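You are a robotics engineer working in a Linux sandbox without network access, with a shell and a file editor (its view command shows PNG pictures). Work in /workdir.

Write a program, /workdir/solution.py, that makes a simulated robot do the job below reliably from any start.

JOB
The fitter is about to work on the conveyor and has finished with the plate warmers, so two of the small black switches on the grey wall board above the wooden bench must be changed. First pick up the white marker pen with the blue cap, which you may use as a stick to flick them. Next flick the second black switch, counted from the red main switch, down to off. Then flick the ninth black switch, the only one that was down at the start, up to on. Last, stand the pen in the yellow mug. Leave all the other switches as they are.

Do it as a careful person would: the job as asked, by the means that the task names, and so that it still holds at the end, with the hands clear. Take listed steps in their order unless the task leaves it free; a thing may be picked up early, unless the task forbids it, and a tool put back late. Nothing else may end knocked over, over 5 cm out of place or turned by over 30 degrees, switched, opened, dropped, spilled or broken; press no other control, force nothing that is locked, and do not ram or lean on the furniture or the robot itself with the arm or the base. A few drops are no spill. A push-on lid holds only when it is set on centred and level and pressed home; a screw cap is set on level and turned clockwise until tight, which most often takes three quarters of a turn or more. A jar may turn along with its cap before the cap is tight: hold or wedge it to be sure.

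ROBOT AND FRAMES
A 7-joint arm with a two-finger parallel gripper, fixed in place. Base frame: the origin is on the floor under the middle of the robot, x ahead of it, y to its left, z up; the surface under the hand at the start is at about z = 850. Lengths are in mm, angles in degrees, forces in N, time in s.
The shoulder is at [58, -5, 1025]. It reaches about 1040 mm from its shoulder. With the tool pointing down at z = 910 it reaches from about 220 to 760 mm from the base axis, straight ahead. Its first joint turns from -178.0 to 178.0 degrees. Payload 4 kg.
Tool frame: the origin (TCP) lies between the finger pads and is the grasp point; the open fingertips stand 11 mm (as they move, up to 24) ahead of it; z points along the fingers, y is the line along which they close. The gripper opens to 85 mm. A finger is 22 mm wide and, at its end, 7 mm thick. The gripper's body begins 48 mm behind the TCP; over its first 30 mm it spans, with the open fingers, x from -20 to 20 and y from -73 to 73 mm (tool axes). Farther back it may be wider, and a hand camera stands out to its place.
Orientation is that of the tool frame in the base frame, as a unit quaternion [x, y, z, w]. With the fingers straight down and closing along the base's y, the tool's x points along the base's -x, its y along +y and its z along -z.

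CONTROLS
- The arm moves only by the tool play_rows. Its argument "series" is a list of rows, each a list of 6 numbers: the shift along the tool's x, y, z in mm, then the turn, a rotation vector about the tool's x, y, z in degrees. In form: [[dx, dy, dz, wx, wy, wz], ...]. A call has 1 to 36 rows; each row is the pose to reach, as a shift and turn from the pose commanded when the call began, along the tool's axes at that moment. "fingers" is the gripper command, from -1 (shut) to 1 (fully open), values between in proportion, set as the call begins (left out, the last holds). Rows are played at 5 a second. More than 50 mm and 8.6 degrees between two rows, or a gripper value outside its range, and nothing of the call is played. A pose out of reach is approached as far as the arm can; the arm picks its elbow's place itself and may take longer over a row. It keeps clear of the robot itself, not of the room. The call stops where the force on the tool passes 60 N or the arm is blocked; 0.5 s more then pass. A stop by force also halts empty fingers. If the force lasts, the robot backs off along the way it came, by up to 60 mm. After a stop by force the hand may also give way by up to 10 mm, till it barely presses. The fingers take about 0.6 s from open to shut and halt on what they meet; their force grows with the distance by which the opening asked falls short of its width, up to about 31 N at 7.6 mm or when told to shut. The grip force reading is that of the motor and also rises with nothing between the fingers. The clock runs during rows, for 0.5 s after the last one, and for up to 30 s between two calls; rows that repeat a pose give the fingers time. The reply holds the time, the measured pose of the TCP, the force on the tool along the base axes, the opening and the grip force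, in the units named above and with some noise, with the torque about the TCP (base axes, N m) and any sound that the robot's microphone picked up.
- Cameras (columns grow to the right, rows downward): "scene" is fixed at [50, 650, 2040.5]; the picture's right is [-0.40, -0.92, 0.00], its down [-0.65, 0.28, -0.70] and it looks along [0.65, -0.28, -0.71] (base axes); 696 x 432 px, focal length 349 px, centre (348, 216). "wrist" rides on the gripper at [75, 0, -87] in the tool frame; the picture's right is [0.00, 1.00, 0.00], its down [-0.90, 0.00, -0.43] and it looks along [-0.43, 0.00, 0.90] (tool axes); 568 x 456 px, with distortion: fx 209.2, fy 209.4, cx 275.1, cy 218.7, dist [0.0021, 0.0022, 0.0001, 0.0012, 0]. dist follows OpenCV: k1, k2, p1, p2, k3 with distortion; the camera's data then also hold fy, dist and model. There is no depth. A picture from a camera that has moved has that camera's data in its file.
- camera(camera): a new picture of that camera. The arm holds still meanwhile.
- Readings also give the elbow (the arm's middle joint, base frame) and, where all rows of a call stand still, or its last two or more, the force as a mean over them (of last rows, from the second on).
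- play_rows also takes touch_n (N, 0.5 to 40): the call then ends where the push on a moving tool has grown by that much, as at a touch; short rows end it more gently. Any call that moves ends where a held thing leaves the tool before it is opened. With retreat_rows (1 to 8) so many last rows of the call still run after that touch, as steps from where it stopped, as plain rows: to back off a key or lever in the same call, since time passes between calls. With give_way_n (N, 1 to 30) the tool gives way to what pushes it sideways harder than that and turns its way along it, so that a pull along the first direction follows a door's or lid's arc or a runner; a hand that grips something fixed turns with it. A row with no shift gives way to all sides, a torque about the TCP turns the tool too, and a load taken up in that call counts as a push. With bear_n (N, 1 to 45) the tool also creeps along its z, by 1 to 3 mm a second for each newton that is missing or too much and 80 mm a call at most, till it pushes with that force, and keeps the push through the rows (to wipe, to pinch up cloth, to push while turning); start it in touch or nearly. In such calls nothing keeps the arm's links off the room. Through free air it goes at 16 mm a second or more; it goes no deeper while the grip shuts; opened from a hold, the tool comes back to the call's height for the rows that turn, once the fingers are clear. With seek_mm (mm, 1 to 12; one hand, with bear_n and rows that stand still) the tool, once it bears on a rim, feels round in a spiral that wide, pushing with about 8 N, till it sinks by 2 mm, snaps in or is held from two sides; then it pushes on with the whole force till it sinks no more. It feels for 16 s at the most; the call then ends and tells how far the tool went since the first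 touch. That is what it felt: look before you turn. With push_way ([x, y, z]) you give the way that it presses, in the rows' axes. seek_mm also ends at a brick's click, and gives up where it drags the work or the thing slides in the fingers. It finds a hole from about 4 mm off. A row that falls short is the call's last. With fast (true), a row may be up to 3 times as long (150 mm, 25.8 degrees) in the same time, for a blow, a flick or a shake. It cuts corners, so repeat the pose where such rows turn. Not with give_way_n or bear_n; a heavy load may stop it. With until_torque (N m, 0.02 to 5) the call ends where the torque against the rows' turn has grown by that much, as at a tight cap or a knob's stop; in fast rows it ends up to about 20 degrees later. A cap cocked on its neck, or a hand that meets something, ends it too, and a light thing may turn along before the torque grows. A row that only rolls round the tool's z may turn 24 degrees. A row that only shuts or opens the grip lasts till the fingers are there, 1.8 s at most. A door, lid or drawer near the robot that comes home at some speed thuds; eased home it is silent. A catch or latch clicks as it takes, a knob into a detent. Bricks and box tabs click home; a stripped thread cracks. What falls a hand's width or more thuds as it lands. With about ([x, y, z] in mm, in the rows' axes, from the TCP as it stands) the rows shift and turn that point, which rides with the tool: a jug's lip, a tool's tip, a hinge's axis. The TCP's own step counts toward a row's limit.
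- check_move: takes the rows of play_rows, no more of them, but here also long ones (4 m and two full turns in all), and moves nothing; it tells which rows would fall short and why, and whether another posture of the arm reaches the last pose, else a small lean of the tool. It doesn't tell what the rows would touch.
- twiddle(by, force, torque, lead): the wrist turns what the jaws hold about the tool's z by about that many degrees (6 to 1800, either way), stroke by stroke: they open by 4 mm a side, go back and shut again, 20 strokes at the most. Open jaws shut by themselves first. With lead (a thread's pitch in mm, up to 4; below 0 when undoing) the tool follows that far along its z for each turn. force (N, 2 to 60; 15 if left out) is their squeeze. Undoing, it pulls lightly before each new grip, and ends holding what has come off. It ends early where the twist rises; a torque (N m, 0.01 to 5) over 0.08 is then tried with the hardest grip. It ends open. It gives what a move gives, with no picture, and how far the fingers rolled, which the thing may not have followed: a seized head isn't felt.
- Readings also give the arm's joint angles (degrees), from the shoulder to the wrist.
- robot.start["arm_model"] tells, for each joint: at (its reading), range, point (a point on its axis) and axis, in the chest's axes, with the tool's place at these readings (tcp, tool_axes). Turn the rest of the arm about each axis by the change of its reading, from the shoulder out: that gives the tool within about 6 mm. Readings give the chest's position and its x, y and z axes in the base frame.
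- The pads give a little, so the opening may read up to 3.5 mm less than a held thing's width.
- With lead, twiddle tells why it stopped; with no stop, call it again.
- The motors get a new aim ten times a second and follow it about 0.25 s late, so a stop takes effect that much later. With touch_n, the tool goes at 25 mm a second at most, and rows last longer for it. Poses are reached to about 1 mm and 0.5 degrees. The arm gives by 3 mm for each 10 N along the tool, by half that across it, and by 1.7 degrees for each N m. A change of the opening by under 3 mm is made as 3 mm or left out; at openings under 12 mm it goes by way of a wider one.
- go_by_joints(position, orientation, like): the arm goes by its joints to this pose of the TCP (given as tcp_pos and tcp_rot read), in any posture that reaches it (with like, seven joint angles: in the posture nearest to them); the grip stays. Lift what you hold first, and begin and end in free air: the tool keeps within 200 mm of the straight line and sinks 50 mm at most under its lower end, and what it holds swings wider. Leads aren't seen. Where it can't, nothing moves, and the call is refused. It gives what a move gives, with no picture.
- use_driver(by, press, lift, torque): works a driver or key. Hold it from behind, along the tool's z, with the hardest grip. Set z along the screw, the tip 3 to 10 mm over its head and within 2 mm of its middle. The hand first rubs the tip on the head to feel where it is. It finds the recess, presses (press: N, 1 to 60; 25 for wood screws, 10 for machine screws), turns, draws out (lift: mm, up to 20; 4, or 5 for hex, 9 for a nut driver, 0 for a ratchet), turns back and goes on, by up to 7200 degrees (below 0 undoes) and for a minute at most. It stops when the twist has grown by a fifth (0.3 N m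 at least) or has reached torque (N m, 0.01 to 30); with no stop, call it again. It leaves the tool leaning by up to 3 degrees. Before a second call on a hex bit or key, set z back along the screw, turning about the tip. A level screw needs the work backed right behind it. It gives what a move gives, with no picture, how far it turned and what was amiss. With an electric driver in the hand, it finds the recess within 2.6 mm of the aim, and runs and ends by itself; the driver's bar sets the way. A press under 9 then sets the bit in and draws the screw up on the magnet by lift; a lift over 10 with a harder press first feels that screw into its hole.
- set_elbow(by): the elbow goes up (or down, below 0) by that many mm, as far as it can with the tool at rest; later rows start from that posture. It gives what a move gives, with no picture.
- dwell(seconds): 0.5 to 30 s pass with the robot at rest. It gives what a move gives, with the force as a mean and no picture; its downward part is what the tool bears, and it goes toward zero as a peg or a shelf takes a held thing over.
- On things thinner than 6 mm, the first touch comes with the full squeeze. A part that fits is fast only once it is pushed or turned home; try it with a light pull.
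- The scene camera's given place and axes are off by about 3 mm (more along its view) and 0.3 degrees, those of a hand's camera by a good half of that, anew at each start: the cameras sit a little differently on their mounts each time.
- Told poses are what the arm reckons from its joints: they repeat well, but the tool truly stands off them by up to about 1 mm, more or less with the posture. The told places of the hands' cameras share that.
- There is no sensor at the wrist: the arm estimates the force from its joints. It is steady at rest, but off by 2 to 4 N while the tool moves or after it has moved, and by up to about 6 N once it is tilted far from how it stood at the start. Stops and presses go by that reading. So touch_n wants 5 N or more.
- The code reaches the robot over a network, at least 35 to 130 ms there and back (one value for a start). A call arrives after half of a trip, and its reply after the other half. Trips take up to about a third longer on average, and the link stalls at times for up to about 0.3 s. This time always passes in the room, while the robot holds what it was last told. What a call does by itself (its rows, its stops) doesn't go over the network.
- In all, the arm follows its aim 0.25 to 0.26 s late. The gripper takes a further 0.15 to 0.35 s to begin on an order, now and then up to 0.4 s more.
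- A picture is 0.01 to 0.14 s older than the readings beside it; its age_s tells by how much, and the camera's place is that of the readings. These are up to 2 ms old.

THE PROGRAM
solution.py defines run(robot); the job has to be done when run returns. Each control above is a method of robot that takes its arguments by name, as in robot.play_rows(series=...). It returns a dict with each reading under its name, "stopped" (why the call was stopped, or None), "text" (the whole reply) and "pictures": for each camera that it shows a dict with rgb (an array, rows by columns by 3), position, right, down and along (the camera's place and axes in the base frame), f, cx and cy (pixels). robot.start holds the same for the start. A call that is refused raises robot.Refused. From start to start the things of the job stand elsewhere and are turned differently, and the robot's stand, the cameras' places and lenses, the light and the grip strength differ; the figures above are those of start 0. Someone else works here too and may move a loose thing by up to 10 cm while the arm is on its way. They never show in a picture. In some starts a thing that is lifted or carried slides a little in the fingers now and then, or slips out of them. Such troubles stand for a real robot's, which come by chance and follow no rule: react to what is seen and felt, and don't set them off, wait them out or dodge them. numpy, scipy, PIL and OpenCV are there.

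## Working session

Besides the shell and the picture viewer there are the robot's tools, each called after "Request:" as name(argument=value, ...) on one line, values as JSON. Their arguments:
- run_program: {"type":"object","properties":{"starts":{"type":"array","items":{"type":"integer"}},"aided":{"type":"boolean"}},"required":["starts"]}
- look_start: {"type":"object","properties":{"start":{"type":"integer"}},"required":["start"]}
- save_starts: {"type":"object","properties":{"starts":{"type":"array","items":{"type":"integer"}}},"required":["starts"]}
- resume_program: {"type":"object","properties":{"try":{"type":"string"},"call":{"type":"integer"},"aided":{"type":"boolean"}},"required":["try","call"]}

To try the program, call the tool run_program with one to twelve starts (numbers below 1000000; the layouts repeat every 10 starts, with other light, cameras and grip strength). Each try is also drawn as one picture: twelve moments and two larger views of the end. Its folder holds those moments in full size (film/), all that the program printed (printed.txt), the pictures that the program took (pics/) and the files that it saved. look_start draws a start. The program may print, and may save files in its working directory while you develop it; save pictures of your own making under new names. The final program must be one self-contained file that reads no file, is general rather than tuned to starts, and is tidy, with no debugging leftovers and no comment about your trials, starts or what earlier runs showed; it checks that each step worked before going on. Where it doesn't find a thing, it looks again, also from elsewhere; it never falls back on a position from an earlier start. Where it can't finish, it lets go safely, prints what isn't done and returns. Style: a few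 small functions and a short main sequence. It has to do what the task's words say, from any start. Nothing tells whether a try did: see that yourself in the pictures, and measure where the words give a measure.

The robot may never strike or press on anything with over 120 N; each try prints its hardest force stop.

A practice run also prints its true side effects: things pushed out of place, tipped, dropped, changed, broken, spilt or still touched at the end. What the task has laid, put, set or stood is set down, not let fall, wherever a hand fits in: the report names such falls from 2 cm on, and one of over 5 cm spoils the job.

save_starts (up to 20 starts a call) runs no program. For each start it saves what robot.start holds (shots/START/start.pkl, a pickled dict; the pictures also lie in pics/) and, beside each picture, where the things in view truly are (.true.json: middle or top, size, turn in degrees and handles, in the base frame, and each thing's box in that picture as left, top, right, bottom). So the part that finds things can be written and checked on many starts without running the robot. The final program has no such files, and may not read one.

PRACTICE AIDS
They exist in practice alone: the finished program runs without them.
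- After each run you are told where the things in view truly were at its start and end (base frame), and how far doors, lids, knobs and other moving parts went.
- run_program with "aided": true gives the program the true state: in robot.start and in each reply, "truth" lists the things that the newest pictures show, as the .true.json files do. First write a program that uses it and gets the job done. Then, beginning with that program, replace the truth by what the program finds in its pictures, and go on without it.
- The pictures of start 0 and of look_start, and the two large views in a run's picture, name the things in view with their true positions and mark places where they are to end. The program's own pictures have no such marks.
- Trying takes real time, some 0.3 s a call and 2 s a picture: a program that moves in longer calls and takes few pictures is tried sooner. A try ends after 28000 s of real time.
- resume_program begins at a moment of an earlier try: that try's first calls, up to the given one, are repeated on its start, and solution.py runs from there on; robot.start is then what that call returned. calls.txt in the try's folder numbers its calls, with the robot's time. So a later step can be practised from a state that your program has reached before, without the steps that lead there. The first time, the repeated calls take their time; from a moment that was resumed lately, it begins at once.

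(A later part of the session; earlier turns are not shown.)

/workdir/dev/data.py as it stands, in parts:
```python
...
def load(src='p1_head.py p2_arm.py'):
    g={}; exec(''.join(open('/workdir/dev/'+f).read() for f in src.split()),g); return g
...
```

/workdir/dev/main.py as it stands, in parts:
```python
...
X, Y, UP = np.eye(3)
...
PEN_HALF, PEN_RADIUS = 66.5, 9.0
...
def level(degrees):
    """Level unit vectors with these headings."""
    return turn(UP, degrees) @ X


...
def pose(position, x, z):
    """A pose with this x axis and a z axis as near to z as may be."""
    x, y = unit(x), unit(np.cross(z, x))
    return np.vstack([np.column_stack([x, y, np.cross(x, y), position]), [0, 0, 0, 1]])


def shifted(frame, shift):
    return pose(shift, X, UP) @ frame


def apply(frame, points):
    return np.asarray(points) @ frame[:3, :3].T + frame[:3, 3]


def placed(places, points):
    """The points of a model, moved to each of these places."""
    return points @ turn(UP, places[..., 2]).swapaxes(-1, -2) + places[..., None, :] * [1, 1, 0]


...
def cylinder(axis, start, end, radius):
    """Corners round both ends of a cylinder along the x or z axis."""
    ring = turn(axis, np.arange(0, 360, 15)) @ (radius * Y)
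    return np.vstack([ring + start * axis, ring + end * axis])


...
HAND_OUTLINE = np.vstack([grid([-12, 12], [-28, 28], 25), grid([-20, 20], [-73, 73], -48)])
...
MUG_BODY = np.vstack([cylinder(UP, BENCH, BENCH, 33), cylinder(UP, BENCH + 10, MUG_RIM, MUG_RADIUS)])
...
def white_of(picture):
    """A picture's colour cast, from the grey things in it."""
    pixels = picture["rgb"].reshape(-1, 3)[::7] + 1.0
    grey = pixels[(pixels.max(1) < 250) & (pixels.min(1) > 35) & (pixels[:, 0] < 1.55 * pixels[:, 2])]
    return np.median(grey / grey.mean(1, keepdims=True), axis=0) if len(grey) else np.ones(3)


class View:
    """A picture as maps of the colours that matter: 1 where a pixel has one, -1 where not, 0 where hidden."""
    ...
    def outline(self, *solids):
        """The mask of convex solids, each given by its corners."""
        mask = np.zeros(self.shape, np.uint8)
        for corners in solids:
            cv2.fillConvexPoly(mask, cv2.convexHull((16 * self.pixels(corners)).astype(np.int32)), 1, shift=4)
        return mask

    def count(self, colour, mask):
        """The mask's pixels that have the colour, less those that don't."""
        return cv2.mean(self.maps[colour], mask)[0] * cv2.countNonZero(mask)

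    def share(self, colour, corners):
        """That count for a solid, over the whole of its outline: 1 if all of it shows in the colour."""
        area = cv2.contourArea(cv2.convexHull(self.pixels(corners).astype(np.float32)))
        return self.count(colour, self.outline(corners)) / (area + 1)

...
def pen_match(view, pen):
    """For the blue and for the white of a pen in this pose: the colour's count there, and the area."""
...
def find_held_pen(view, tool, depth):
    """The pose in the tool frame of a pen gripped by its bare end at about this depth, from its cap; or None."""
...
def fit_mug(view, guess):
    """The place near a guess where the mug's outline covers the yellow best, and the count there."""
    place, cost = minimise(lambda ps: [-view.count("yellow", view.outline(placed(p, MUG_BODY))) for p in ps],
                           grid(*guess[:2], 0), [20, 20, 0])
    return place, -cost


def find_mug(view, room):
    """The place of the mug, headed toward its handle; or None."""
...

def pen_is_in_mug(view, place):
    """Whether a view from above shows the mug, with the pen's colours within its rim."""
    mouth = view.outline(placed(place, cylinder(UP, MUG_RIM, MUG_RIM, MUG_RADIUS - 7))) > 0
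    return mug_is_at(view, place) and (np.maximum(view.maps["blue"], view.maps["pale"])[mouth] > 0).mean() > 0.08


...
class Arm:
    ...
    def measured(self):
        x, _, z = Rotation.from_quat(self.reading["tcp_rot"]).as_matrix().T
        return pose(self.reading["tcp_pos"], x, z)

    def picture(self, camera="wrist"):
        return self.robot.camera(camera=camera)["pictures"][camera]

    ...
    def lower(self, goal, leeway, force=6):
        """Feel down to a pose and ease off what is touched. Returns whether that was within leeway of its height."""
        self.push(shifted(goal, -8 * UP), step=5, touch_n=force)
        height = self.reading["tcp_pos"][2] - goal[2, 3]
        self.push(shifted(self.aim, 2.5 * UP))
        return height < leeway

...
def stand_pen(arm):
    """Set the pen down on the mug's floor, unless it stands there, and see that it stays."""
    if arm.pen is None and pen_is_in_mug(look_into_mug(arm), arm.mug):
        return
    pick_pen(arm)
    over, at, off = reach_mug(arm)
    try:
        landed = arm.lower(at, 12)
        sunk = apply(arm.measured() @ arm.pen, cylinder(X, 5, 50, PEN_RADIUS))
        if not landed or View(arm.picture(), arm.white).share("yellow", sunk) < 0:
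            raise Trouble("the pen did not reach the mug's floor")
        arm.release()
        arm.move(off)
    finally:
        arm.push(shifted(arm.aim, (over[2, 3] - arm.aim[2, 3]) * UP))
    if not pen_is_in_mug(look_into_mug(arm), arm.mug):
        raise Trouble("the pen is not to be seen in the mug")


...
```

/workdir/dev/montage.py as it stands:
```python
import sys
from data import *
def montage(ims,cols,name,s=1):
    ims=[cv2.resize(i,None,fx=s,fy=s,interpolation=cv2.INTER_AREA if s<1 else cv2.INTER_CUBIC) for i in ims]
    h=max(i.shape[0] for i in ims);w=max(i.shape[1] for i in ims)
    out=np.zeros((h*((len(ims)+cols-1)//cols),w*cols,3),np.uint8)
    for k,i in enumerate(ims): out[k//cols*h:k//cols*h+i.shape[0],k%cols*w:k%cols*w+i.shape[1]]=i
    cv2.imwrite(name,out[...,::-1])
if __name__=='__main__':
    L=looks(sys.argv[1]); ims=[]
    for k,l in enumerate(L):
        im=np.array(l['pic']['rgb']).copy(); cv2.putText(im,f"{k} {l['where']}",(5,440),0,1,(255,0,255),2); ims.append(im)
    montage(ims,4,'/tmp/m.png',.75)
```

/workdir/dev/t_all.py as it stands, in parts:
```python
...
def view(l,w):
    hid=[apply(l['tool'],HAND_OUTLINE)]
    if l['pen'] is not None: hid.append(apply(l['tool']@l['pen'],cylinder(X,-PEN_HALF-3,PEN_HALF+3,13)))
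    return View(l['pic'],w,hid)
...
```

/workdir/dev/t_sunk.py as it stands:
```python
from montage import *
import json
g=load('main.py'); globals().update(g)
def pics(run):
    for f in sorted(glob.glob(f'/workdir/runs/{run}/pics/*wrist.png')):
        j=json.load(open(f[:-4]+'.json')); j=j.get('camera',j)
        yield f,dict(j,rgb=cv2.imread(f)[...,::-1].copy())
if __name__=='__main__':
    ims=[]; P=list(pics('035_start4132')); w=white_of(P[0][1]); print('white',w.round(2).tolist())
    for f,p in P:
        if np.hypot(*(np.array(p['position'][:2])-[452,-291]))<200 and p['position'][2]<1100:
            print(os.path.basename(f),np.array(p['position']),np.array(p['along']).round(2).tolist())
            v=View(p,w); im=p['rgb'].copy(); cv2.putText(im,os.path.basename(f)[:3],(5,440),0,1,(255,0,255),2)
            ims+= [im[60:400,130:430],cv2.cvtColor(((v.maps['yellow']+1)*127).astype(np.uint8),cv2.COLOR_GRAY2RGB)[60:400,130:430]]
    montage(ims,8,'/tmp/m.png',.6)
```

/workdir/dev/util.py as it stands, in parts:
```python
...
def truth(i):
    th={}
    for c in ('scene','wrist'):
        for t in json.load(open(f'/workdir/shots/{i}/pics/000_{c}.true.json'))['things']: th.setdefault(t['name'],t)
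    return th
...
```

View /tmp/m.png

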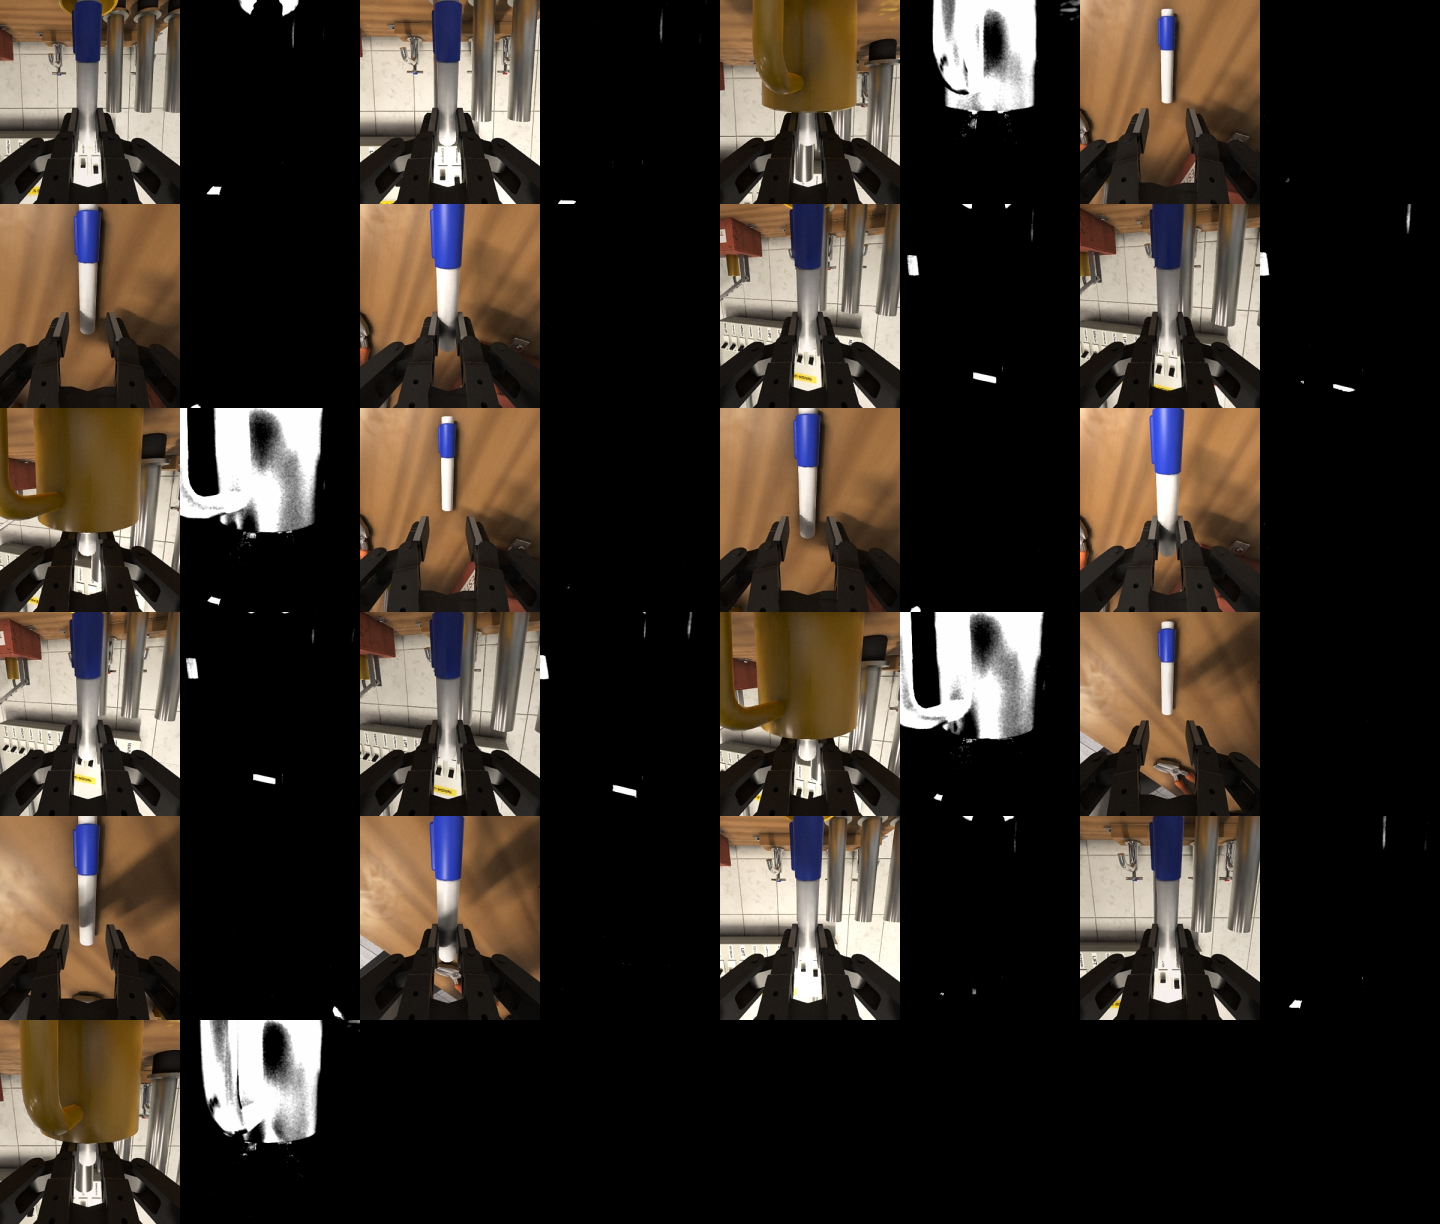

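```bash
cd /workdir/dev; python - <<'E'
s=open('main.py').read()
a='''        landed = arm.lower(at, 12)
        sunk = apply(arm.measured() @ arm.pen, cylinder(X, 5, 50, PEN_RADIUS))
        if not landed or View(arm.picture(), arm.white).share("yellow", sunk) < 0:
'''
b='''        if not arm.lower(at, 12) or not mug_hides_cap(View(arm.picture(), arm.white), arm.mug, at @ arm.pen):
'''
assert s.count(a)==1; s=s.replace(a,b)
a='def pen_is_in_mug(view, place):'
b='''def mug_hides_cap(view, place, pen):
    """Whether a view from the side shows the mug at this place, and not the cap of a pen in this pose."""
    blue, _ = pen_match(view, pen)[0]
    return blue < 0 < view.share("yellow", placed(place, MUG_BODY))


'''+a
assert s.count(a)==1; s=s.replace(a,b)
open('main.py','w').write(s)
E
cat > t_sunk2.py <<'E'
from t_sunk import *
import util
rows=[]
for run in sorted(os.path.basename(d) for d in glob.glob('/workdir/runs/03[45]_*')):
    i=int(run.split('start')[1]); P=list(pics(run)); w=white_of(P[0][1])
    mug=find_mug(View(P[-1][1],w),pose([0,0,0],X,UP)) if 0 else None
    v=View(P[-1][1],w); m=util.truth(i%10)['mug']; mug=np.r_[np.array(m['centre'][:2])-17*level(m['yaw'])[:2],m['yaw']]
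    if i==3024: mug[:2]=371.9,282.5
    for k,(f,p) in enumerate(P):
        if p['position'][2]<965 and abs(p['along'][2])<.6:
            y=np.array(p['right']); z=.9*np.array(p['along'])-.43*np.array(p['down']); tool=pose(np.zeros(3),np.cross(y,z),z); tool=shifted(tool,p['position']-apply(tool,[75,0,-87]))
            pen=tool@pose([38,0,17],X,UP); v=View(p,w); body=v.outline(placed(mug,MUG_BODY))
            over=View(P[k-1][1],w); up=shifted(pen,np.array(P[k-1][1]['position'])-p['position'])
            rows.append([np.divide(*pen_match(v,pen)[0]),v.count('yellow',body)/body.sum(),mug_hides_cap(v,mug,pen),np.divide(*pen_match(over,up)[0]),mug_hides_cap(over,mug,up)])
r=np.array(rows,float); print(len(r)); print('landed: blue, yellow, ok | above the mug: blue, ok'); print(r.min(0).round(2).tolist(), r.max(0).round(2).tolist())
E
python t_sunk2.py; awk 'length>120{print FILENAME": "FNR}' main.py; sed -n '/^def stand_pen/,/^def let_go/p' main.py
```

```text
22
landed: blue, yellow, ok | above the mug: blue, ok
[-1.0, 0.56, 1.0, 0.16, 0.0] [-1.0, 0.84, 1.0, 0.96, 0.0]
def stand_pen(arm):
    """Set the pen down on the mug's floor, unless it stands there, and see that it stays."""
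    if arm.pen is None and pen_is_in_mug(look_into_mug(arm), arm.mug):
        return
    pick_pen(arm)
    over, at, off = reach_mug(arm)
    try:
        if not arm.lower(at, 12) or not mug_hides_cap(View(arm.picture(), arm.white), arm.mug, at @ arm.pen):
            raise Trouble("the pen did not reach the mug's floor")
        arm.release()
        arm.move(off)
    finally:
        arm.push(shifted(arm.aim, (over[2, 3] - arm.aim[2, 3]) * UP))
    if not pen_is_in_mug(look_into_mug(arm), arm.mug):
        raise Trouble("the pen is not to be seen in the mug")


def let_go(arm):
```

```bash
cd /workdir/dev; python - <<'E'
from t_sunk import *
for run in sorted(os.path.basename(d) for d in glob.glob('/workdir/runs/03[45]_*')):
    F=sorted(glob.glob(f'/workdir/runs/{run}/pics/*wrist.png'))
    J=[json.load(open(f[:-4]+'.json')) for f in F[-2:]]; J=[j.get('camera',j) for j in J]
    print(run[9:],len(F),[(round(j['position'][2]),round(j['along'][2],2)) for j in J[:1]],end='; ')
E
```

```text
3020 20 [(936, -0.01)]; 3021 20 [(954, -0.16)]; 3022 20 [(954, -0.04)]; 3023 20 [(967, -0.18)]; 3024 22 [(942, 0.05)]; 3025 20 [(935, 0.07)]; 3026 20 [(931, 0.1)]; 3027 20 [(934, 0.05)]; 3028 20 [(935, 0.04)]; 3029 20 [(951, -0.09)]; 2016 20 [(935, 0.06)]; 4130 20 [(950, -0.07)]; 4131 20 [(926, 0.06)]; 4132 47 [(915, 0.19)]; 4133 20 [(959, -0.13)]; 4134 20 [(944, -0.01)]; 4135 20 [(943, 0.01)]; 4136 20 [(931, 0.08)]; 4137 20 [(954, -0.05)]; 4138 20 [(931, 0.02)]; 4139 20 [(981, -0.31)]; 
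```

```bash
cd /workdir/dev; sed -i "s/p\['position'\]\[2\]<965 and/965<=p['position'][2]<995 and k==len(P)-2 and/" t_sunk2.py; python t_sunk2.py; cp main.py old/main_h.py; cp main.py ../solution.py
```

```text
2
landed: blue, yellow, ok | above the mug: blue, ok
[-1.0, 0.64, 1.0, -0.18, 0.0] [-1.0, 0.72, 1.0, 0.09, 1.0]
```

```bash
cd /workdir/dev; python - <<'E'
s=open('main.py').read()
a='''    blue, _ = pen_match(view, pen)[0]
    return blue < 0 < view.share("yellow", placed(place, MUG_BODY))
'''
b='''    blue, area = pen_match(view, pen)[0]
    return blue < -0.7 * area and view.share("yellow", placed(place, MUG_BODY)) > 0
'''
assert s.count(a)==1; open('main.py','w').write(s.replace(a,b))
E
sed -i "s/965<=p\['position'\]\[2\]<995 and k==len(P)-2 and/(p['position'][2]<965 or k==len(P)-2) and/" t_sunk2.py; python t_sunk2.py; cp main.py old/main_h.py; cp main.py ../solution.py; awk 'length>120' ../solution.py; wc -l ../solution.py
```

```text
24
landed: blue, yellow, ok | above the mug: blue, ok
[-1.0, 0.56, 1.0, -0.18, 0.0] [-1.0, 0.84, 1.0, 0.96, 0.0]
871 ../solution.py
```

Request:
run_program(starts=[5240,5241,5242,5243,5244,5245,5246,5247,5248,5249], aided=false)

```text
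start 5240: the program ran to its end; ended at 165 s after 112 calls; force stops 0; side effects: none; picture: runs/036_start5240/film.png
truly, at the start (base frame, mm): marker pen middle [436.0, -65.0, 859.0], turned -153.0 degrees; conveyor breaker middle [650.0, 334.0, 1443.0], turned to 60.0 degrees (shut 0.0, open 60.0); warmers breaker middle [650.0, -72.0, 1427.0], turned to -0.0 degrees (shut 0.0, open 60.0); mug middle [382.0, 186.0, 896.0], turned 53.0 degrees; test pump lever middle [580.0, -173.0, 1160.0], turned to -0.0 degrees (shut 0.0, open 30.0); cold tap middle [599.0, 235.0, 936.0], turned -90.0 degrees; standpipe middle [430.0, 345.0, 985.0], turned 0.0 degrees; hot tap middle [599.0, 345.0, 936.0], turned -90.0 degrees; cutlery breaker middle [650.0, 102.0, 1443.0], turned to 60.0 degrees (shut 0.0, open 60.0); lift breaker middle [650.0, 44.0, 1443.0], turned to 60.0 degrees (shut 0.0, open 60.0); glasswashers breaker middle [650.0, 160.0, 1443.0], turned to 60.0 degrees (shut 0.0, open 60.0); potwash breaker middle [650.0, -14.0, 1443.0], turned to 60.0 degrees (shut 0.0, open 60.0); standpipe middle [430.0, 420.0, 985.0], turned 0.0 degrees; extractor breaker middle [650.0, 218.0, 1443.0], turned to 60.0 degrees (shut 0.0, open 60.0); water pump pliers middle [260.0, -99.0, 858.0], turned 85.0 degrees; disposer breaker middle [650.0, 276.0, 1443.0], turned to 60.0 degrees (shut 0.0, open 60.0)
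truly, at the end (base frame, mm): marker pen middle [371.0, 188.0, 921.0], turned -86.0 degrees; conveyor breaker middle [650.0, 334.0, 1427.0], turned to -0.0 degrees (shut 0.0, open 60.0); warmers breaker middle [650.0, -72.0, 1443.0], turned to 60.0 degrees (shut 0.0, open 60.0); mug middle [382.0, 186.0, 896.0], turned 52.0 degrees; water pump pliers middle [260.0, -99.0, 858.0], turned 85.0 degrees; test pump lever middle [580.0, -173.0, 1160.0], turned to -0.0 degrees (shut 0.0, open 30.0); standpipe middle [430.0, 345.0, 985.0], turned 0.0 degrees; cold tap middle [599.0, 235.0, 936.0], turned -90.0 degrees; test pump bleed switch middle [489.0, -270.0, 900.0], turned to -0.0 degrees (shut 0.0, open 90.0); standpipe middle [430.0, 420.0, 985.0], turned 0.0 degrees
truly, parts that move: conveyor breaker turns from 0 (shut) to 60 (open) degrees: 60 at the start, -0 to 60 on the way, -0 at the end; warmers breaker turns from 0 (shut) to 60 (open) degrees: -0 at the start, -0 to 60 on the way, 60 at the end; test pump lever turns from 0 (shut) to 30 (open) degrees: -0 at the start, -0 to -0 on the way, -0 at the end; cutlery breaker turns from 0 (shut) to 60 (open) degrees: 60 at the start, 60 to 60 on the way, 60 at the end; lift breaker turns from 0 (shut) to 60 (open) degrees: 60 at the start, 60 to 60 on the way, 60 at the end; glasswashers breaker turns from 0 (shut) to 60 (open) degrees: 60 at the start, 60 to 60 on the way, 60 at the end; potwash breaker turns from 0 (shut) to 60 (open) degrees: 60 at the start, 60 to 60 on the way, 60 at the end; extractor breaker turns from 0 (shut) to 60 (open) degrees: 60 at the start, 60 to 60 on the way, 60 at the end
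Done: second switch off, ninth switch on, pen in the mug.

start 5241: the program ran to its end; ended at 204 s after 132 calls; force stops 0; side effects: none; picture: runs/036_start5241/film.png
truly, at the start (base frame, mm): marker pen middle [473.0, 116.0, 859.0], turned -123.0 degrees; conveyor breaker middle [700.0, 334.0, 1443.0], turned to 60.0 degrees (shut 0.0, open 60.0); warmers breaker middle [700.0, -72.0, 1427.0], turned to -0.0 degrees (shut 0.0, open 60.0); mug middle [334.0, 394.0, 896.0], turned 165.0 degrees; test pump lever middle [630.0, -173.0, 1160.0], turned to -0.0 degrees (shut 0.0, open 30.0); test pump bleed switch middle [539.0, -270.0, 900.0], turned to -0.0 degrees (shut 0.0, open 90.0); water pump pliers middle [310.0, -99.0, 858.0], turned 85.0 degrees; bench breaker middle [700.0, -130.0, 1443.0], turned to 60.0 degrees (shut 0.0, open 60.0); potwash breaker middle [700.0, -14.0, 1443.0], turned to 60.0 degrees (shut 0.0, open 60.0); crushers breaker middle [700.0, -188.0, 1443.0], turned to 60.0 degrees (shut 0.0, open 60.0); tape measure middle [320.0, -350.0, 883.0], turned -60.0 degrees; lift breaker middle [700.0, 44.0, 1443.0], turned to 60.0 degrees (shut 0.0, open 60.0); baler breaker middle [700.0, -246.0, 1443.0], turned to 60.0 degrees (shut 0.0, open 60.0); cold tap middle [649.0, 235.0, 936.0], turned -90.0 degrees; cutlery breaker middle [700.0, 102.0, 1443.0], turned to 60.0 degrees (shut 0.0, open 60.0)
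truly, at the end (base frame, mm): marker pen middle [358.0, 404.0, 921.0], turned -95.0 degrees; conveyor breaker middle [700.0, 334.0, 1427.0], turned to -0.0 degrees (shut 0.0, open 60.0); warmers breaker middle [700.0, -72.0, 1443.0], turned to 60.0 degrees (shut 0.0, open 60.0); mug middle [334.0, 394.0, 896.0], turned 165.0 degrees; standpipe middle [480.0, 345.0, 985.0], turned 0.0 degrees; standpipe middle [480.0, 420.0, 985.0], turned 0.0 degrees; standpipe middle [480.0, 495.0, 985.0], turned 0.0 degrees; cold tap middle [649.0, 235.0, 936.0], turned -90.0 degrees; hot tap middle [649.0, 345.0, 936.0], turned -90.0 degrees; standpipe middle [480.0, 570.0, 985.0], turned 0.0 degrees; cold tap middle [649.0, 455.0, 936.0], turned -90.0 degrees; water pump pliers middle [310.0, -99.0, 858.0], turned 85.0 degrees
truly, parts that move: conveyor breaker turns from 0 (shut) to 60 (open) degrees: 60 at the start, -0 to 60 on the way, -0 at the end; warmers breaker turns from 0 (shut) to 60 (open) degrees: -0 at the start, -0 to 60 on the way, 60 at the end; test pump lever turns from 0 (shut) to 30 (open) degrees: -0 at the start, -0 to -0 on the way, -0 at the end; test pump bleed switch turns from 0 (shut) to 90 (open) degrees: -0 at the start, -0 to -0 on the way, -0 at the end; bench breaker turns from 0 (shut) to 60 (open) degrees: 60 at the start, 60 to 60 on the way, 60 at the end; potwash breaker turns from 0 (shut) to 60 (open) degrees: 60 at the start, 60 to 60 on the way, 60 at the end; crushers breaker turns from 0 (shut) to 60 (open) degrees: 60 at the start, 60 to 60 on the way, 60 at the end; lift breaker turns from 0 (shut) to 60 (open) degrees: 60 at the start, 60 to 60 on the way, 60 at the end
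Trouble: the pen slipped out of the fingers.
Done: second switch off, ninth switch on, pen in the mug.

start 5242: the program ran to its end; ended at 150 s after 108 calls; force stops 0; side effects: none; picture: runs/036_start5242/film.png
truly, at the start (base frame, mm): marker pen middle [66.0, -461.0, 859.0], turned -161.0 degrees; conveyor breaker middle [434.0, -650.0, 1443.0], turned to 60.0 degrees (shut 0.0, open 60.0); warmers breaker middle [28.0, -650.0, 1427.0], turned to -0.0 degrees (shut 0.0, open 60.0); mug middle [449.0, -274.0, 896.0], turned 102.0 degrees; standpipe middle [445.0, -430.0, 985.0], turned -90.0 degrees; standpipe middle [520.0, -430.0, 985.0], turned -90.0 degrees
truly, at the end (base frame, mm): marker pen middle [455.0, -307.0, 921.0], turned 98.0 degrees; conveyor breaker middle [434.0, -650.0, 1427.0], turned to -0.0 degrees (shut 0.0, open 60.0); warmers breaker middle [28.0, -650.0, 1443.0], turned to 60.0 degrees (shut 0.0, open 60.0); mug middle [449.0, -274.0, 896.0], turned 102.0 degrees; standpipe middle [445.0, -430.0, 985.0], turned -90.0 degrees; standpipe middle [520.0, -430.0, 985.0], turned -90.0 degrees; standpipe middle [595.0, -430.0, 985.0], turned -90.0 degrees; standpipe middle [670.0, -430.0, 985.0], turned -90.0 degrees
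truly, parts that move: conveyor breaker turns from 0 (shut) to 60 (open) degrees: 60 at the start, -0 to 60 on the way, -0 at the end; warmers breaker turns from 0 (shut) to 60 (open) degrees: -0 at the start, -0 to 60 on the way, 60 at the end; dishwasher breaker turns from 0 (shut) to 60 (open) degrees: 60 at the start, 60 to 60 on the way, 60 at the end; main breaker turns from 0 (shut) to 60 (open) degrees: 60 at the start, 60 to 60 on the way, 60 at the end; disposer breaker turns from 0 (shut) to 60 (open) degrees: 60 at the start, 60 to 60 on the way, 60 at the end; extractor breaker turns from 0 (shut) to 60 (open) degrees: 60 at the start, 60 to 60 on the way, 60 at the end; glasswashers breaker turns from 0 (shut) to 60 (open) degrees: 60 at the start, 60 to 60 on the way, 60 at the end; cutlery breaker turns from 0 (shut) to 60 (open) degrees: 60 at the start, 60 to 60 on the way, 60 at the end
Done: second switch off, ninth switch on, pen in the mug.

start 5243: the program ran to its end; ended at 175 s after 115 calls; force stops 0; side effects: none; picture: runs/036_start5243/film.png
truly, at the start (base frame, mm): marker pen middle [498.0, 17.0, 859.0], turned 168.0 degrees; conveyor breaker middle [750.0, 234.0, 1443.0], turned to 60.0 degrees (shut 0.0, open 60.0); warmers breaker middle [750.0, -172.0, 1427.0], turned to -0.0 degrees (shut 0.0, open 60.0); mug middle [381.0, 301.0, 896.0], turned 163.0 degrees; standpipe middle [530.0, 245.0, 985.0], turned 0.0 degrees; standpipe middle [530.0, 320.0, 985.0], turned 0.0 degrees; water pump pliers middle [360.0, -199.0, 858.0], turned 85.0 degrees; cold tap middle [699.0, 135.0, 936.0], turned -90.0 degrees; standpipe middle [530.0, 395.0, 985.0], turned 0.0 degrees; test pump lever middle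 [680.0, -273.0, 1160.0], turned to -0.0 degrees (shut 0.0, open 30.0)
truly, at the end (base frame, mm): marker pen middle [398.0, 297.0, 924.0], turned 1.0 degrees; conveyor breaker middle [750.0, 234.0, 1427.0], turned to -0.0 degrees (shut 0.0, open 60.0); warmers breaker middle [750.0, -172.0, 1443.0], turned to 60.0 degrees (shut 0.0, open 60.0); mug middle [381.0, 301.0, 896.0], turned 163.0 degrees; standpipe middle [530.0, 245.0, 985.0], turned 0.0 degrees; standpipe middle [530.0, 320.0, 985.0], turned 0.0 degrees; standpipe middle [530.0, 395.0, 985.0], turned 0.0 degrees; cold tap middle [699.0, 135.0, 936.0], turned -90.0 degrees; standpipe middle [530.0, 470.0, 985.0], turned 0.0 degrees; hot tap middle [699.0, 245.0, 936.0], turned -90.0 degrees; cold tap middle [699.0, 355.0, 936.0], turned -90.0 degrees; water pump pliers middle [360.0, -199.0, 858.0], turned 85.0 degrees
truly, parts that move: conveyor breaker turns from 0 (shut) to 60 (open) degrees: 60 at the start, -0 to 60 on the way, -0 at the end; warmers breaker turns from 0 (shut) to 60 (open) degrees: -0 at the start, -0 to 60 on the way, 60 at the end; test pump lever turns from 0 (shut) to 30 (open) degrees: -0 at the start, -0 to -0 on the way, -0 at the end; extractor breaker turns from 0 (shut) to 60 (open) degrees: 60 at the start, 60 to 60 on the way, 60 at the end; disposer breaker turns from 0 (shut) to 60 (open) degrees: 60 at the start, 60 to 60 on the way, 60 at the end; glasswashers breaker turns from 0 (shut) to 60 (open) degrees: 60 at the start, 60 to 60 on the way, 60 at the end; cutlery breaker turns from 0 (shut) to 60 (open) degrees: 60 at the start, 60 to 60 on the way, 60 at the end; dishwasher breaker turns from 0 (shut) to 60 (open) degrees: 60 at the start, 60 to 60 on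 the way, 60 at the end
Done: second switch off, ninth switch on, pen in the mug.

start 5244: the program ran to its end; ended at 165 s after 113 calls; force stops 0; side effects: none; picture: runs/036_start5244/film.png
truly, at the start (base frame, mm): marker pen middle [428.0, 183.0, 859.0], turned -37.0 degrees; conveyor breaker middle [650.0, 434.0, 1443.0], turned to 60.0 degrees (shut 0.0, open 60.0); warmers breaker middle [650.0, 28.0, 1427.0], turned to -0.0 degrees (shut 0.0, open 60.0); mug middle [443.0, 311.0, 896.0], turned 71.0 degrees; test pump lever middle [580.0, -73.0, 1160.0], turned to -0.0 degrees (shut 0.0, open 30.0); water pump pliers middle [260.0, 1.0, 858.0], turned 85.0 degrees; test pump bleed switch middle [489.0, -170.0, 900.0], turned to -0.0 degrees (shut 0.0, open 90.0); tape measure middle [270.0, -250.0, 883.0], turned -60.0 degrees; bench breaker middle [650.0, -30.0, 1443.0], turned to 60.0 degrees (shut 0.0, open 60.0); crushers breaker middle [650.0, -88.0, 1443.0], turned to 60.0 degrees (shut 0.0, open 60.0); baler breaker middle [650.0, -146.0, 1443.0], turned to 60.0 degrees (shut 0.0, open 60.0); potwash breaker middle [650.0, 86.0, 1443.0], turned to 60.0 degrees (shut 0.0, open 60.0)
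truly, at the end (base frame, mm): marker pen middle [533.0, 293.0, 921.0], turned -113.0 degrees; conveyor breaker middle [650.0, 434.0, 1427.0], turned to -0.0 degrees (shut 0.0, open 60.0); warmers breaker middle [650.0, 28.0, 1443.0], turned to 60.0 degrees (shut 0.0, open 60.0); mug middle [532.0, 294.0, 896.0], turned 72.0 degrees; test pump lever middle [580.0, -73.0, 1160.0], turned to -0.0 degrees (shut 0.0, open 30.0); cold tap middle [599.0, 335.0, 936.0], turned -90.0 degrees; standpipe middle [430.0, 445.0, 985.0], turned 0.0 degrees; water pump pliers middle [260.0, 1.0, 858.0], turned 85.0 degrees; hot tap middle [599.0, 445.0, 936.0], turned -90.0 degrees; test pump bleed switch middle [489.0, -170.0, 900.0], turned to -0.0 degrees (shut 0.0, open 90.0); lift breaker middle [650.0, 144.0, 1443.0], turned to 60.0 degrees (shut 0.0, open 60.0); cutlery breaker middle [650.0, 202.0, 1443.0], turned to 60.0 degrees (shut 0.0, open 60.0); potwash breaker middle [650.0, 86.0, 1443.0], turned to 60.0 degrees (shut 0.0, open 60.0); standpipe middle [430.0, 520.0, 985.0], turned 0.0 degrees; glasswashers breaker middle [650.0, 260.0, 1443.0], turned to 60.0 degrees (shut 0.0, open 60.0); extractor breaker middle [650.0, 318.0, 1443.0], turned to 60.0 degrees (shut 0.0, open 60.0)
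truly, parts that move: conveyor breaker turns from 0 (shut) to 60 (open) degrees: 60 at the start, -0 to 60 on the way, -0 at the end; warmers breaker turns from 0 (shut) to 60 (open) degrees: -0 at the start, -0 to 60 on the way, 60 at the end; test pump lever turns from 0 (shut) to 30 (open) degrees: -0 at the start, -0 to -0 on the way, -0 at the end; test pump bleed switch turns from 0 (shut) to 90 (open) degrees: -0 at the start, -0 to -0 on the way, -0 at the end; bench breaker turns from 0 (shut) to 60 (open) degrees: 60 at the start, 60 to 60 on the way, 60 at the end; crushers breaker turns from 0 (shut) to 60 (open) degrees: 60 at the start, 60 to 60 on the way, 60 at the end; baler breaker turns from 0 (shut) to 60 (open) degrees: 60 at the start, 60 to 60 on the way, 60 at the end; potwash breaker turns from 0 (shut) to 60 (open) degrees: 60 at the start, 60 to 60 on the way, 60 at the end
Done: second switch off, ninth switch on, pen in the mug.

start 5245: the program ran to its end; ended at 153 s after 108 calls; force stops 0; side effects: none; picture: runs/036_start5245/film.png
truly, at the start (base frame, mm): marker pen middle [475.0, 32.0, 859.0], turned -4.0 degrees; conveyor breaker middle [750.0, 234.0, 1443.0], turned to 60.0 degrees (shut 0.0, open 60.0); warmers breaker middle [750.0, -172.0, 1427.0], turned to -0.0 degrees (shut 0.0, open 60.0); mug middle [417.0, 285.0, 896.0], turned 137.0 degrees; standpipe middle [530.0, 245.0, 985.0], turned 0.0 degrees; standpipe middle [530.0, 320.0, 985.0], turned 0.0 degrees; water pump pliers middle [360.0, -199.0, 858.0], turned 85.0 degrees; cold tap middle [699.0, 135.0, 936.0], turned -90.0 degrees; standpipe middle [530.0, 395.0, 985.0], turned 0.0 degrees; test pump lever middle [680.0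, -273.0, 1160.0], turned to -0.0 degrees (shut 0.0, open 30.0)
truly, at the end (base frame, mm): marker pen middle [429.0, 285.0, 919.0], turned -94.0 degrees; conveyor breaker middle [750.0, 234.0, 1427.0], turned to -0.0 degrees (shut 0.0, open 60.0); warmers breaker middle [750.0, -172.0, 1443.0], turned to 60.0 degrees (shut 0.0, open 60.0); mug middle [417.0, 285.0, 896.0], turned 137.0 degrees; standpipe middle [530.0, 245.0, 985.0], turned 0.0 degrees; standpipe middle [530.0, 320.0, 985.0], turned 0.0 degrees; standpipe middle [530.0, 395.0, 985.0], turned 0.0 degrees; standpipe middle [530.0, 470.0, 985.0], turned 0.0 degrees; cold tap middle [699.0, 135.0, 936.0], turned -90.0 degrees; hot tap middle [699.0, 245.0, 936.0], turned -90.0 degrees; water pump pliers middle [360.0, -199.0, 858.0], turned 85.0 degrees
truly, parts that move: conveyor breaker turns from 0 (shut) to 60 (open) degrees: 60 at the start, -0 to 60 on the way, -0 at the end; warmers breaker turns from 0 (shut) to 60 (open) degrees: -0 at the start, -0 to 60 on the way, 60 at the end; test pump lever turns from 0 (shut) to 30 (open) degrees: -0 at the start, -0 to -0 on the way, -0 at the end; extractor breaker turns from 0 (shut) to 60 (open) degrees: 60 at the start, 60 to 60 on the way, 60 at the end; disposer breaker turns from 0 (shut) to 60 (open) degrees: 60 at the start, 60 to 60 on the way, 60 at the end; glasswashers breaker turns from 0 (shut) to 60 (open) degrees: 60 at the start, 60 to 60 on the way, 60 at the end; cutlery breaker turns from 0 (shut) to 60 (open) degrees: 60 at the start, 60 to 60 on the way, 60 at the end; lift breaker turns from 0 (shut) to 60 (open) degrees: 60 at the start, 60 to 60 on the way, 60 at the end
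Done: second switch off, ninth switch on, pen in the mug.

start 5246: the program ran to its end; ended at 286 s after 190 calls; force stops 0; side effects: none; picture: runs/036_start5246/film.png
truly, at the start (base frame, mm): marker pen middle [515.0, -67.0, 859.0], turned 78.0 degrees; conveyor breaker middle [750.0, 284.0, 1443.0], turned to 60.0 degrees (shut 0.0, open 60.0); warmers breaker middle [750.0, -122.0, 1427.0], turned to -0.0 degrees (shut 0.0, open 60.0); mug middle [382.0, 234.0, 896.0], turned 127.0 degrees; standpipe middle [530.0, 295.0, 985.0], turned 0.0 degrees; cold tap middle [699.0, 185.0, 936.0], turned -90.0 degrees; test pump lever middle [680.0, -223.0, 1160.0], turned to -0.0 degrees (shut 0.0, open 30.0); standpipe middle [530.0, 370.0, 985.0], turned 0.0 degrees; water pump pliers middle [360.0, -149.0, 858.0], turned 85.0 degrees; hot tap middle [699.0, 295.0, 936.0], turned -90.0 degrees; cutlery breaker middle [750.0, 52.0, 1443.0], turned to 60.0 degrees (shut 0.0, open 60.0); glasswashers breaker middle [750.0, 110.0, 1443.0], turned to 60.0 degrees (shut 0.0, open 60.0); lift breaker middle [750.0, -6.0, 1443.0], turned to 60.0 degrees (shut 0.0, open 60.0); extractor breaker middle [750.0, 168.0, 1443.0], turned to 60.0 degrees (shut 0.0, open 60.0); potwash breaker middle [750.0, -64.0, 1443.0], turned to 60.0 degrees (shut 0.0, open 60.0); standpipe middle [530.0, 445.0, 985.0], turned 0.0 degrees
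truly, at the end (base frame, mm): marker pen middle [396.0, 233.0, 919.0], turned -97.0 degrees; conveyor breaker middle [750.0, 284.0, 1427.0], turned to -0.0 degrees (shut 0.0, open 60.0); warmers breaker middle [750.0, -122.0, 1443.0], turned to 60.0 degrees (shut 0.0, open 60.0); mug middle [382.0, 234.0, 896.0], turned 127.0 degrees; standpipe middle [530.0, 295.0, 985.0], turned 0.0 degrees; water pump pliers middle [360.0, -149.0, 858.0], turned 85.0 degrees; standpipe middle [530.0, 370.0, 985.0], turned 0.0 degrees; standpipe middle [530.0, 445.0, 985.0], turned 0.0 degrees; cold tap middle [699.0, 185.0, 936.0], turned -90.0 degrees
truly, parts that move: conveyor breaker turns from 0 (shut) to 60 (open) degrees: 60 at the start, -0 to 60 on the way, -0 at the end; warmers breaker turns from 0 (shut) to 60 (open) degrees: -0 at the start, -0 to 60 on the way, 60 at the end; test pump lever turns from 0 (shut) to 30 (open) degrees: -0 at the start, -0 to -0 on the way, -0 at the end; cutlery breaker turns from 0 (shut) to 60 (open) degrees: 60 at the start, 60 to 60 on the way, 60 at the end; glasswashers breaker turns from 0 (shut) to 60 (open) degrees: 60 at the start, 60 to 60 on the way, 60 at the end; lift breaker turns from 0 (shut) to 60 (open) degrees: 60 at the start, 60 to 60 on the way, 60 at the end; extractor breaker turns from 0 (shut) to 60 (open) degrees: 60 at the start, 60 to 60 on the way, 60 at the end; potwash breaker turns from 0 (shut) to 60 (open) degrees: 60 at the start, 60 to 60 on the way, 60 at the end
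Trouble: the pen can't be brought over the mug.
While laying the pen down: the hand did not get where it was sent.
Trouble: the pen can't be brought over the mug.
While laying the pen down: the hand did not get where it was sent.
Done: second switch off, ninth switch on, pen in the mug.

start 5247: the program ran to its end; ended at 195 s after 133 calls; force stops 0; side effects: none; picture: runs/036_start5247/film.png
truly, at the start (base frame, mm): marker pen middle [479.0, -18.0, 859.0], turned 112.0 degrees; conveyor breaker middle [700.0, 284.0, 1443.0], turned to 60.0 degrees (shut 0.0, open 60.0); warmers breaker middle [700.0, -122.0, 1427.0], turned to -0.0 degrees (shut 0.0, open 60.0); mug middle [430.0, 164.0, 896.0], turned 102.0 degrees; standpipe middle [480.0, 295.0, 985.0], turned 0.0 degrees; cold tap middle [649.0, 185.0, 936.0], turned -90.0 degrees; test pump lever middle [630.0, -223.0, 1160.0], turned to -0.0 degrees (shut 0.0, open 30.0); standpipe middle [480.0, 370.0, 985.0], turned 0.0 degrees; hot tap middle [649.0, 295.0, 936.0], turned -90.0 degrees; cutlery breaker middle [700.0, 52.0, 1443.0], turned to 60.0 degrees (shut 0.0, open 60.0); glasswashers breaker middle [700.0, 110.0, 1443.0], turned to 60.0 degrees (shut 0.0, open 60.0); lift breaker middle [700.0, -6.0, 1443.0], turned to 60.0 degrees (shut 0.0, open 60.0); water pump pliers middle [310.0, -149.0, 858.0], turned 85.0 degrees; extractor breaker middle [700.0, 168.0, 1443.0], turned to 60.0 degrees (shut 0.0, open 60.0); potwash breaker middle [700.0, -64.0, 1443.0], turned to 60.0 degrees (shut 0.0, open 60.0); disposer breaker middle [700.0, 226.0, 1443.0], turned to 60.0 degrees (shut 0.0, open 60.0)
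truly, at the end (base frame, mm): marker pen middle [434.0, 164.0, 922.0], turned -85.0 degrees; conveyor breaker middle [700.0, 284.0, 1427.0], turned to -0.0 degrees (shut 0.0, open 60.0); warmers breaker middle [700.0, -122.0, 1443.0], turned to 60.0 degrees (shut 0.0, open 60.0); mug middle [430.0, 164.0, 896.0], turned 102.0 degrees; standpipe middle [480.0, 295.0, 985.0], turned 0.0 degrees; water pump pliers middle [310.0, -149.0, 858.0], turned 85.0 degrees; standpipe middle [480.0, 370.0, 985.0], turned 0.0 degrees; cold tap middle [649.0, 185.0, 936.0], turned -90.0 degrees; test pump lever middle [630.0, -223.0, 1160.0], turned to -0.0 degrees (shut 0.0, open 30.0); standpipe middle [480.0, 445.0, 985.0], turned 0.0 degrees
truly, parts that move: conveyor breaker turns from 0 (shut) to 60 (open) degrees: 60 at the start, -0 to 60 on the way, -0 at the end; warmers breaker turns from 0 (shut) to 60 (open) degrees: -0 at the start, -0 to 60 on the way, 60 at the end; test pump lever turns from 0 (shut) to 30 (open) degrees: -0 at the start, -0 to -0 on the way, -0 at the end; cutlery breaker turns from 0 (shut) to 60 (open) degrees: 60 at the start, 60 to 60 on the way, 60 at the end; glasswashers breaker turns from 0 (shut) to 60 (open) degrees: 60 at the start, 60 to 60 on the way, 60 at the end; lift breaker turns from 0 (shut) to 60 (open) degrees: 60 at the start, 60 to 60 on the way, 60 at the end; extractor breaker turns from 0 (shut) to 60 (open) degrees: 60 at the start, 60 to 60 on the way, 60 at the end; potwash breaker turns from 0 (shut) to 60 (open) degrees: 60 at the start, 60 to 60 on the way, 60 at the end
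Trouble: the pen slipped out of the fingers.
Done: second switch off, ninth switch on, pen in the mug.

start 5248: the program ran to its end; ended at 145 s after 101 calls; force stops 0; side effects: none; picture: runs/036_start5248/film.png
truly, at the start (base frame, mm): marker pen middle [499.0, -7.0, 859.0], turned 37.0 degrees; conveyor breaker middle [750.0, 234.0, 1443.0], turned to 60.0 degrees (shut 0.0, open 60.0); warmers breaker middle [750.0, -172.0, 1427.0], turned to -0.0 degrees (shut 0.0, open 60.0); mug middle [418.0, 230.0, 896.0], turned 44.0 degrees; standpipe middle [530.0, 245.0, 985.0], turned 0.0 degrees; water pump pliers middle [360.0, -199.0, 858.0], turned 85.0 degrees; standpipe middle [530.0, 320.0, 985.0], turned 0.0 degrees; cold tap middle [699.0, 135.0, 936.0], turned -90.0 degrees; test pump lever middle [680.0, -273.0, 1160.0], turned to -0.0 degrees (shut 0.0, open 30.0); standpipe middle [530.0, 395.0, 985.0], turned 0.0 degrees
truly, at the end (base frame, mm): marker pen middle [410.0, 235.0, 922.0], turned -87.0 degrees; conveyor breaker middle [750.0, 234.0, 1427.0], turned to -0.0 degrees (shut 0.0, open 60.0); warmers breaker middle [750.0, -172.0, 1443.0], turned to 60.0 degrees (shut 0.0, open 60.0); mug middle [418.0, 230.0, 896.0], turned 44.0 degrees; standpipe middle [530.0, 245.0, 985.0], turned 0.0 degrees; standpipe middle [530.0, 320.0, 985.0], turned 0.0 degrees; standpipe middle [530.0, 395.0, 985.0], turned 0.0 degrees; water pump pliers middle [360.0, -199.0, 858.0], turned 85.0 degrees; cold tap middle [699.0, 135.0, 936.0], turned -90.0 degrees; standpipe middle [530.0, 470.0, 985.0], turned 0.0 degrees; hot tap middle [699.0, 245.0, 936.0], turned -90.0 degrees
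truly, parts that move: conveyor breaker turns from 0 (shut) to 60 (open) degrees: 60 at the start, -0 to 60 on the way, -0 at the end; warmers breaker turns from 0 (shut) to 60 (open) degrees: -0 at the start, -0 to 60 on the way, 60 at the end; test pump lever turns from 0 (shut) to 30 (open) degrees: -0 at the start, -0 to -0 on the way, -0 at the end; extractor breaker turns from 0 (shut) to 60 (open) degrees: 60 at the start, 60 to 60 on the way, 60 at the end; disposer breaker turns from 0 (shut) to 60 (open) degrees: 60 at the start, 60 to 60 on the way, 60 at the end; glasswashers breaker turns from 0 (shut) to 60 (open) degrees: 60 at the start, 60 to 60 on the way, 60 at the end; cutlery breaker turns from 0 (shut) to 60 (open) degrees: 60 at the start, 60 to 60 on the way, 60 at the end; dishwasher breaker turns from 0 (shut) to 60 (open) degrees: 60 at the start, 60 to 60 on the way, 60 at the end
Done: second switch off, ninth switch on, pen in the mug.

start 5249: the program ran to its end; ended at 139 s after 105 calls; force stops 0; side effects: none; picture: runs/036_start5249/film.png
truly, at the start (base frame, mm): marker pen middle [394.0, -229.0, 859.0], turned -56.0 degrees; conveyor breaker middle [696.0, -294.0, 1443.0], turned to 60.0 degrees (shut 0.0, open 60.0); warmers breaker middle [409.0, -581.0, 1427.0], turned to -0.0 degrees (shut 0.0, open 60.0); mug middle [420.0, -21.0, 896.0], turned 133.0 degrees; standpipe middle [548.0, -131.0, 985.0], turned -45.0 degrees; standpipe middle [601.0, -78.0, 985.0], turned -45.0 degrees; standpipe middle [654.0, -25.0, 985.0], turned -45.0 degrees; standpipe middle [707.0, 28.0, 985.0], turned -45.0 degrees; hot tap middle [667.0, -250.0, 936.0], turned -135.0 degrees; cold tap middle [589.0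, -328.0, 936.0], turned -135.0 degrees
truly, at the end (base frame, mm): marker pen middle [440.0, -28.0, 918.0], turned -126.0 degrees; conveyor breaker middle [696.0, -294.0, 1427.0], turned to -0.0 degrees (shut 0.0, open 60.0); warmers breaker middle [409.0, -581.0, 1443.0], turned to 60.0 degrees (shut 0.0, open 60.0); mug middle [420.0, -21.0, 896.0], turned 133.0 degrees; standpipe middle [548.0, -131.0, 985.0], turned -45.0 degrees; standpipe middle [601.0, -78.0, 985.0], turned -45.0 degrees; standpipe middle [654.0, -25.0, 985.0], turned -45.0 degrees; standpipe middle [707.0, 28.0, 985.0], turned -45.0 degrees
truly, parts that move: conveyor breaker turns from 0 (shut) to 60 (open) degrees: 60 at the start, -0 to 60 on the way, -0 at the end; warmers breaker turns from 0 (shut) to 60 (open) degrees: -0 at the start, -0 to 60 on the way, 60 at the end; extractor breaker turns from 0 (shut) to 60 (open) degrees: 60 at the start, 60 to 60 on the way, 60 at the end; disposer breaker turns from 0 (shut) to 60 (open) degrees: 60 at the start, 60 to 60 on the way, 60 at the end; glasswashers breaker turns from 0 (shut) to 60 (open) degrees: 60 at the start, 60 to 60 on the way, 60 at the end; cutlery breaker turns from 0 (shut) to 60 (open) degrees: 60 at the start, 60 to 60 on the way, 60 at the end; dishwasher breaker turns from 0 (shut) to 60 (open) degrees: 60 at the start, 60 to 60 on the way, 60 at the end; lift breaker turns from 0 (shut) to 60 (open) degrees: 60 at the start, 60 to 60 on the way, 60 at the end
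Done: second switch off, ninth switch on, pen in the mug.
```

```bash
cd /workdir/dev; cat > t_5246.py <<'E'
from t_sunk import *
import util
P=list(pics('036_start5246')); w=white_of(P[0][1]); m=util.truth(6)['mug']; mug=np.r_[np.array(m['centre'][:2])-17*level(m['yaw'])[:2],m['yaw']]; print('mug',mug,w.round(2).tolist())
ims=[]
for k,(f,p) in enumerate(P):
    if k<16: continue
    y=np.array(p['right']); z=.9*np.array(p['along'])-.43*np.array(p['down']); tool=pose(np.zeros(3),np.cross(y,z),z); tool=shifted(tool,p['position']-apply(tool,[75,0,-87]))
    pen=find_held_pen(View(p,w),tool,17); hid=[apply(tool,HAND_OUTLINE)]+([] if pen is None else [apply(tool@pen,cylinder(X,-69,69,13))])
    v=View(p,w,hid); s,c=fit_mug(v,mug)
    print(os.path.basename(f)[:3],np.array(p['position']).round(),z.round(1),'pen',None if pen is None else apply(pen,PEN_HALF*X)[[0,2]].round(),'fit',(s-mug)[:2].round(),round(c))
    if k in (16,17,18,19,20,22,24,len(P)-4):
        im=p['rgb'].copy(); cv2.putText(im,os.path.basename(f)[:3],(5,440),0,1,(255,0,255),2); ims.append(im)
montage(ims,4,'/tmp/m.png',.55)
E
python t_5246.py
```

```text
mug [392.2 220.4 127. ] [0.96, 1.0, 1.04]
117 [ 391.   38. 1059.] [ 0.   0.9 -0.4] pen [104.  35.] fit [ 1. 19.] 3886
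122 [ 370.  109. 1212.] [ 0.2  0.1 -1. ] pen [104.  35.] fit [-0. -2.] 3270
127 [ 392.   38. 1058.] [-0.   0.9 -0.4] pen [104.  35.] fit [ 1. 18.] 3894
132 [ 370.  109. 1212.] [ 0.2  0.1 -1. ] pen [104.  35.] fit [-1. -2.] 3330
136 [ 392.   37. 1059.] [ 0.   0.9 -0.4] pen [104.  35.] fit [ 1. 20.] 3867
142 [ 370.  108. 1213.] [ 0.2  0.1 -1. ] pen [104.  37.] fit [-0. -1.] 3285
147 [ 392.   38. 1059.] [ 0.   0.9 -0.4] pen [104.  35.] fit [ 1. 17.] 3863
157 [ 392.   36. 1059.] [ 0.   0.9 -0.4] pen [101.  41.] fit [ 1. 20.] 4717
163 [ 370.  110. 1212.] [ 0.2  0.1 -1. ] pen [101.  40.] fit [-1. -2.] 3324
167 [ 392.   36. 1060.] [ 0.   0.9 -0.4] pen [101.  40.] fit [ 1. 20.] 4654
173 [ 370.  109. 1212.] [ 0.2  0.1 -1. ] pen [101.  39.] fit [-1. -2.] 3329
179 [ 392.   35. 1060.] [ 0.   0.9 -0.4] pen [101.  39.] fit [ 1. 21.] 4627
184 [ 370.  108. 1212.] [ 0.2  0.1 -1. ] pen [101.  39.] fit [-0. -1.] 3316
189 [ 392.   37. 1061.] [ 0.   0.9 -0.4] pen [101.  40.] fit [ 0. 21.] 4652
199 [ 439.   42. 1064.] [-0.2  0.9 -0.5] pen [97. 48.] fit [-5. 20.] 5340
204 [ 369.  109. 1212.] [ 0.2  0.1 -1. ] pen [97. 47.] fit [-1. -1.] 3321
210 [ 392.   34. 1070.] [ 0.   0.8 -0.5] pen [97. 48.] fit [ 1. 12.] 4790
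212 [ 391.  106. 1070.] [ 0.   0.8 -0.5] pen [97. 48.] fit [-1.  9.] 7309
215 [392. 105. 951.] [ 0.   0.8 -0.5] pen None fit [1. 7.] 20962
223 [ 369.  108. 1212.] [ 0.2  0.1 -1. ] pen None fit [-0. -2.] 1166
```

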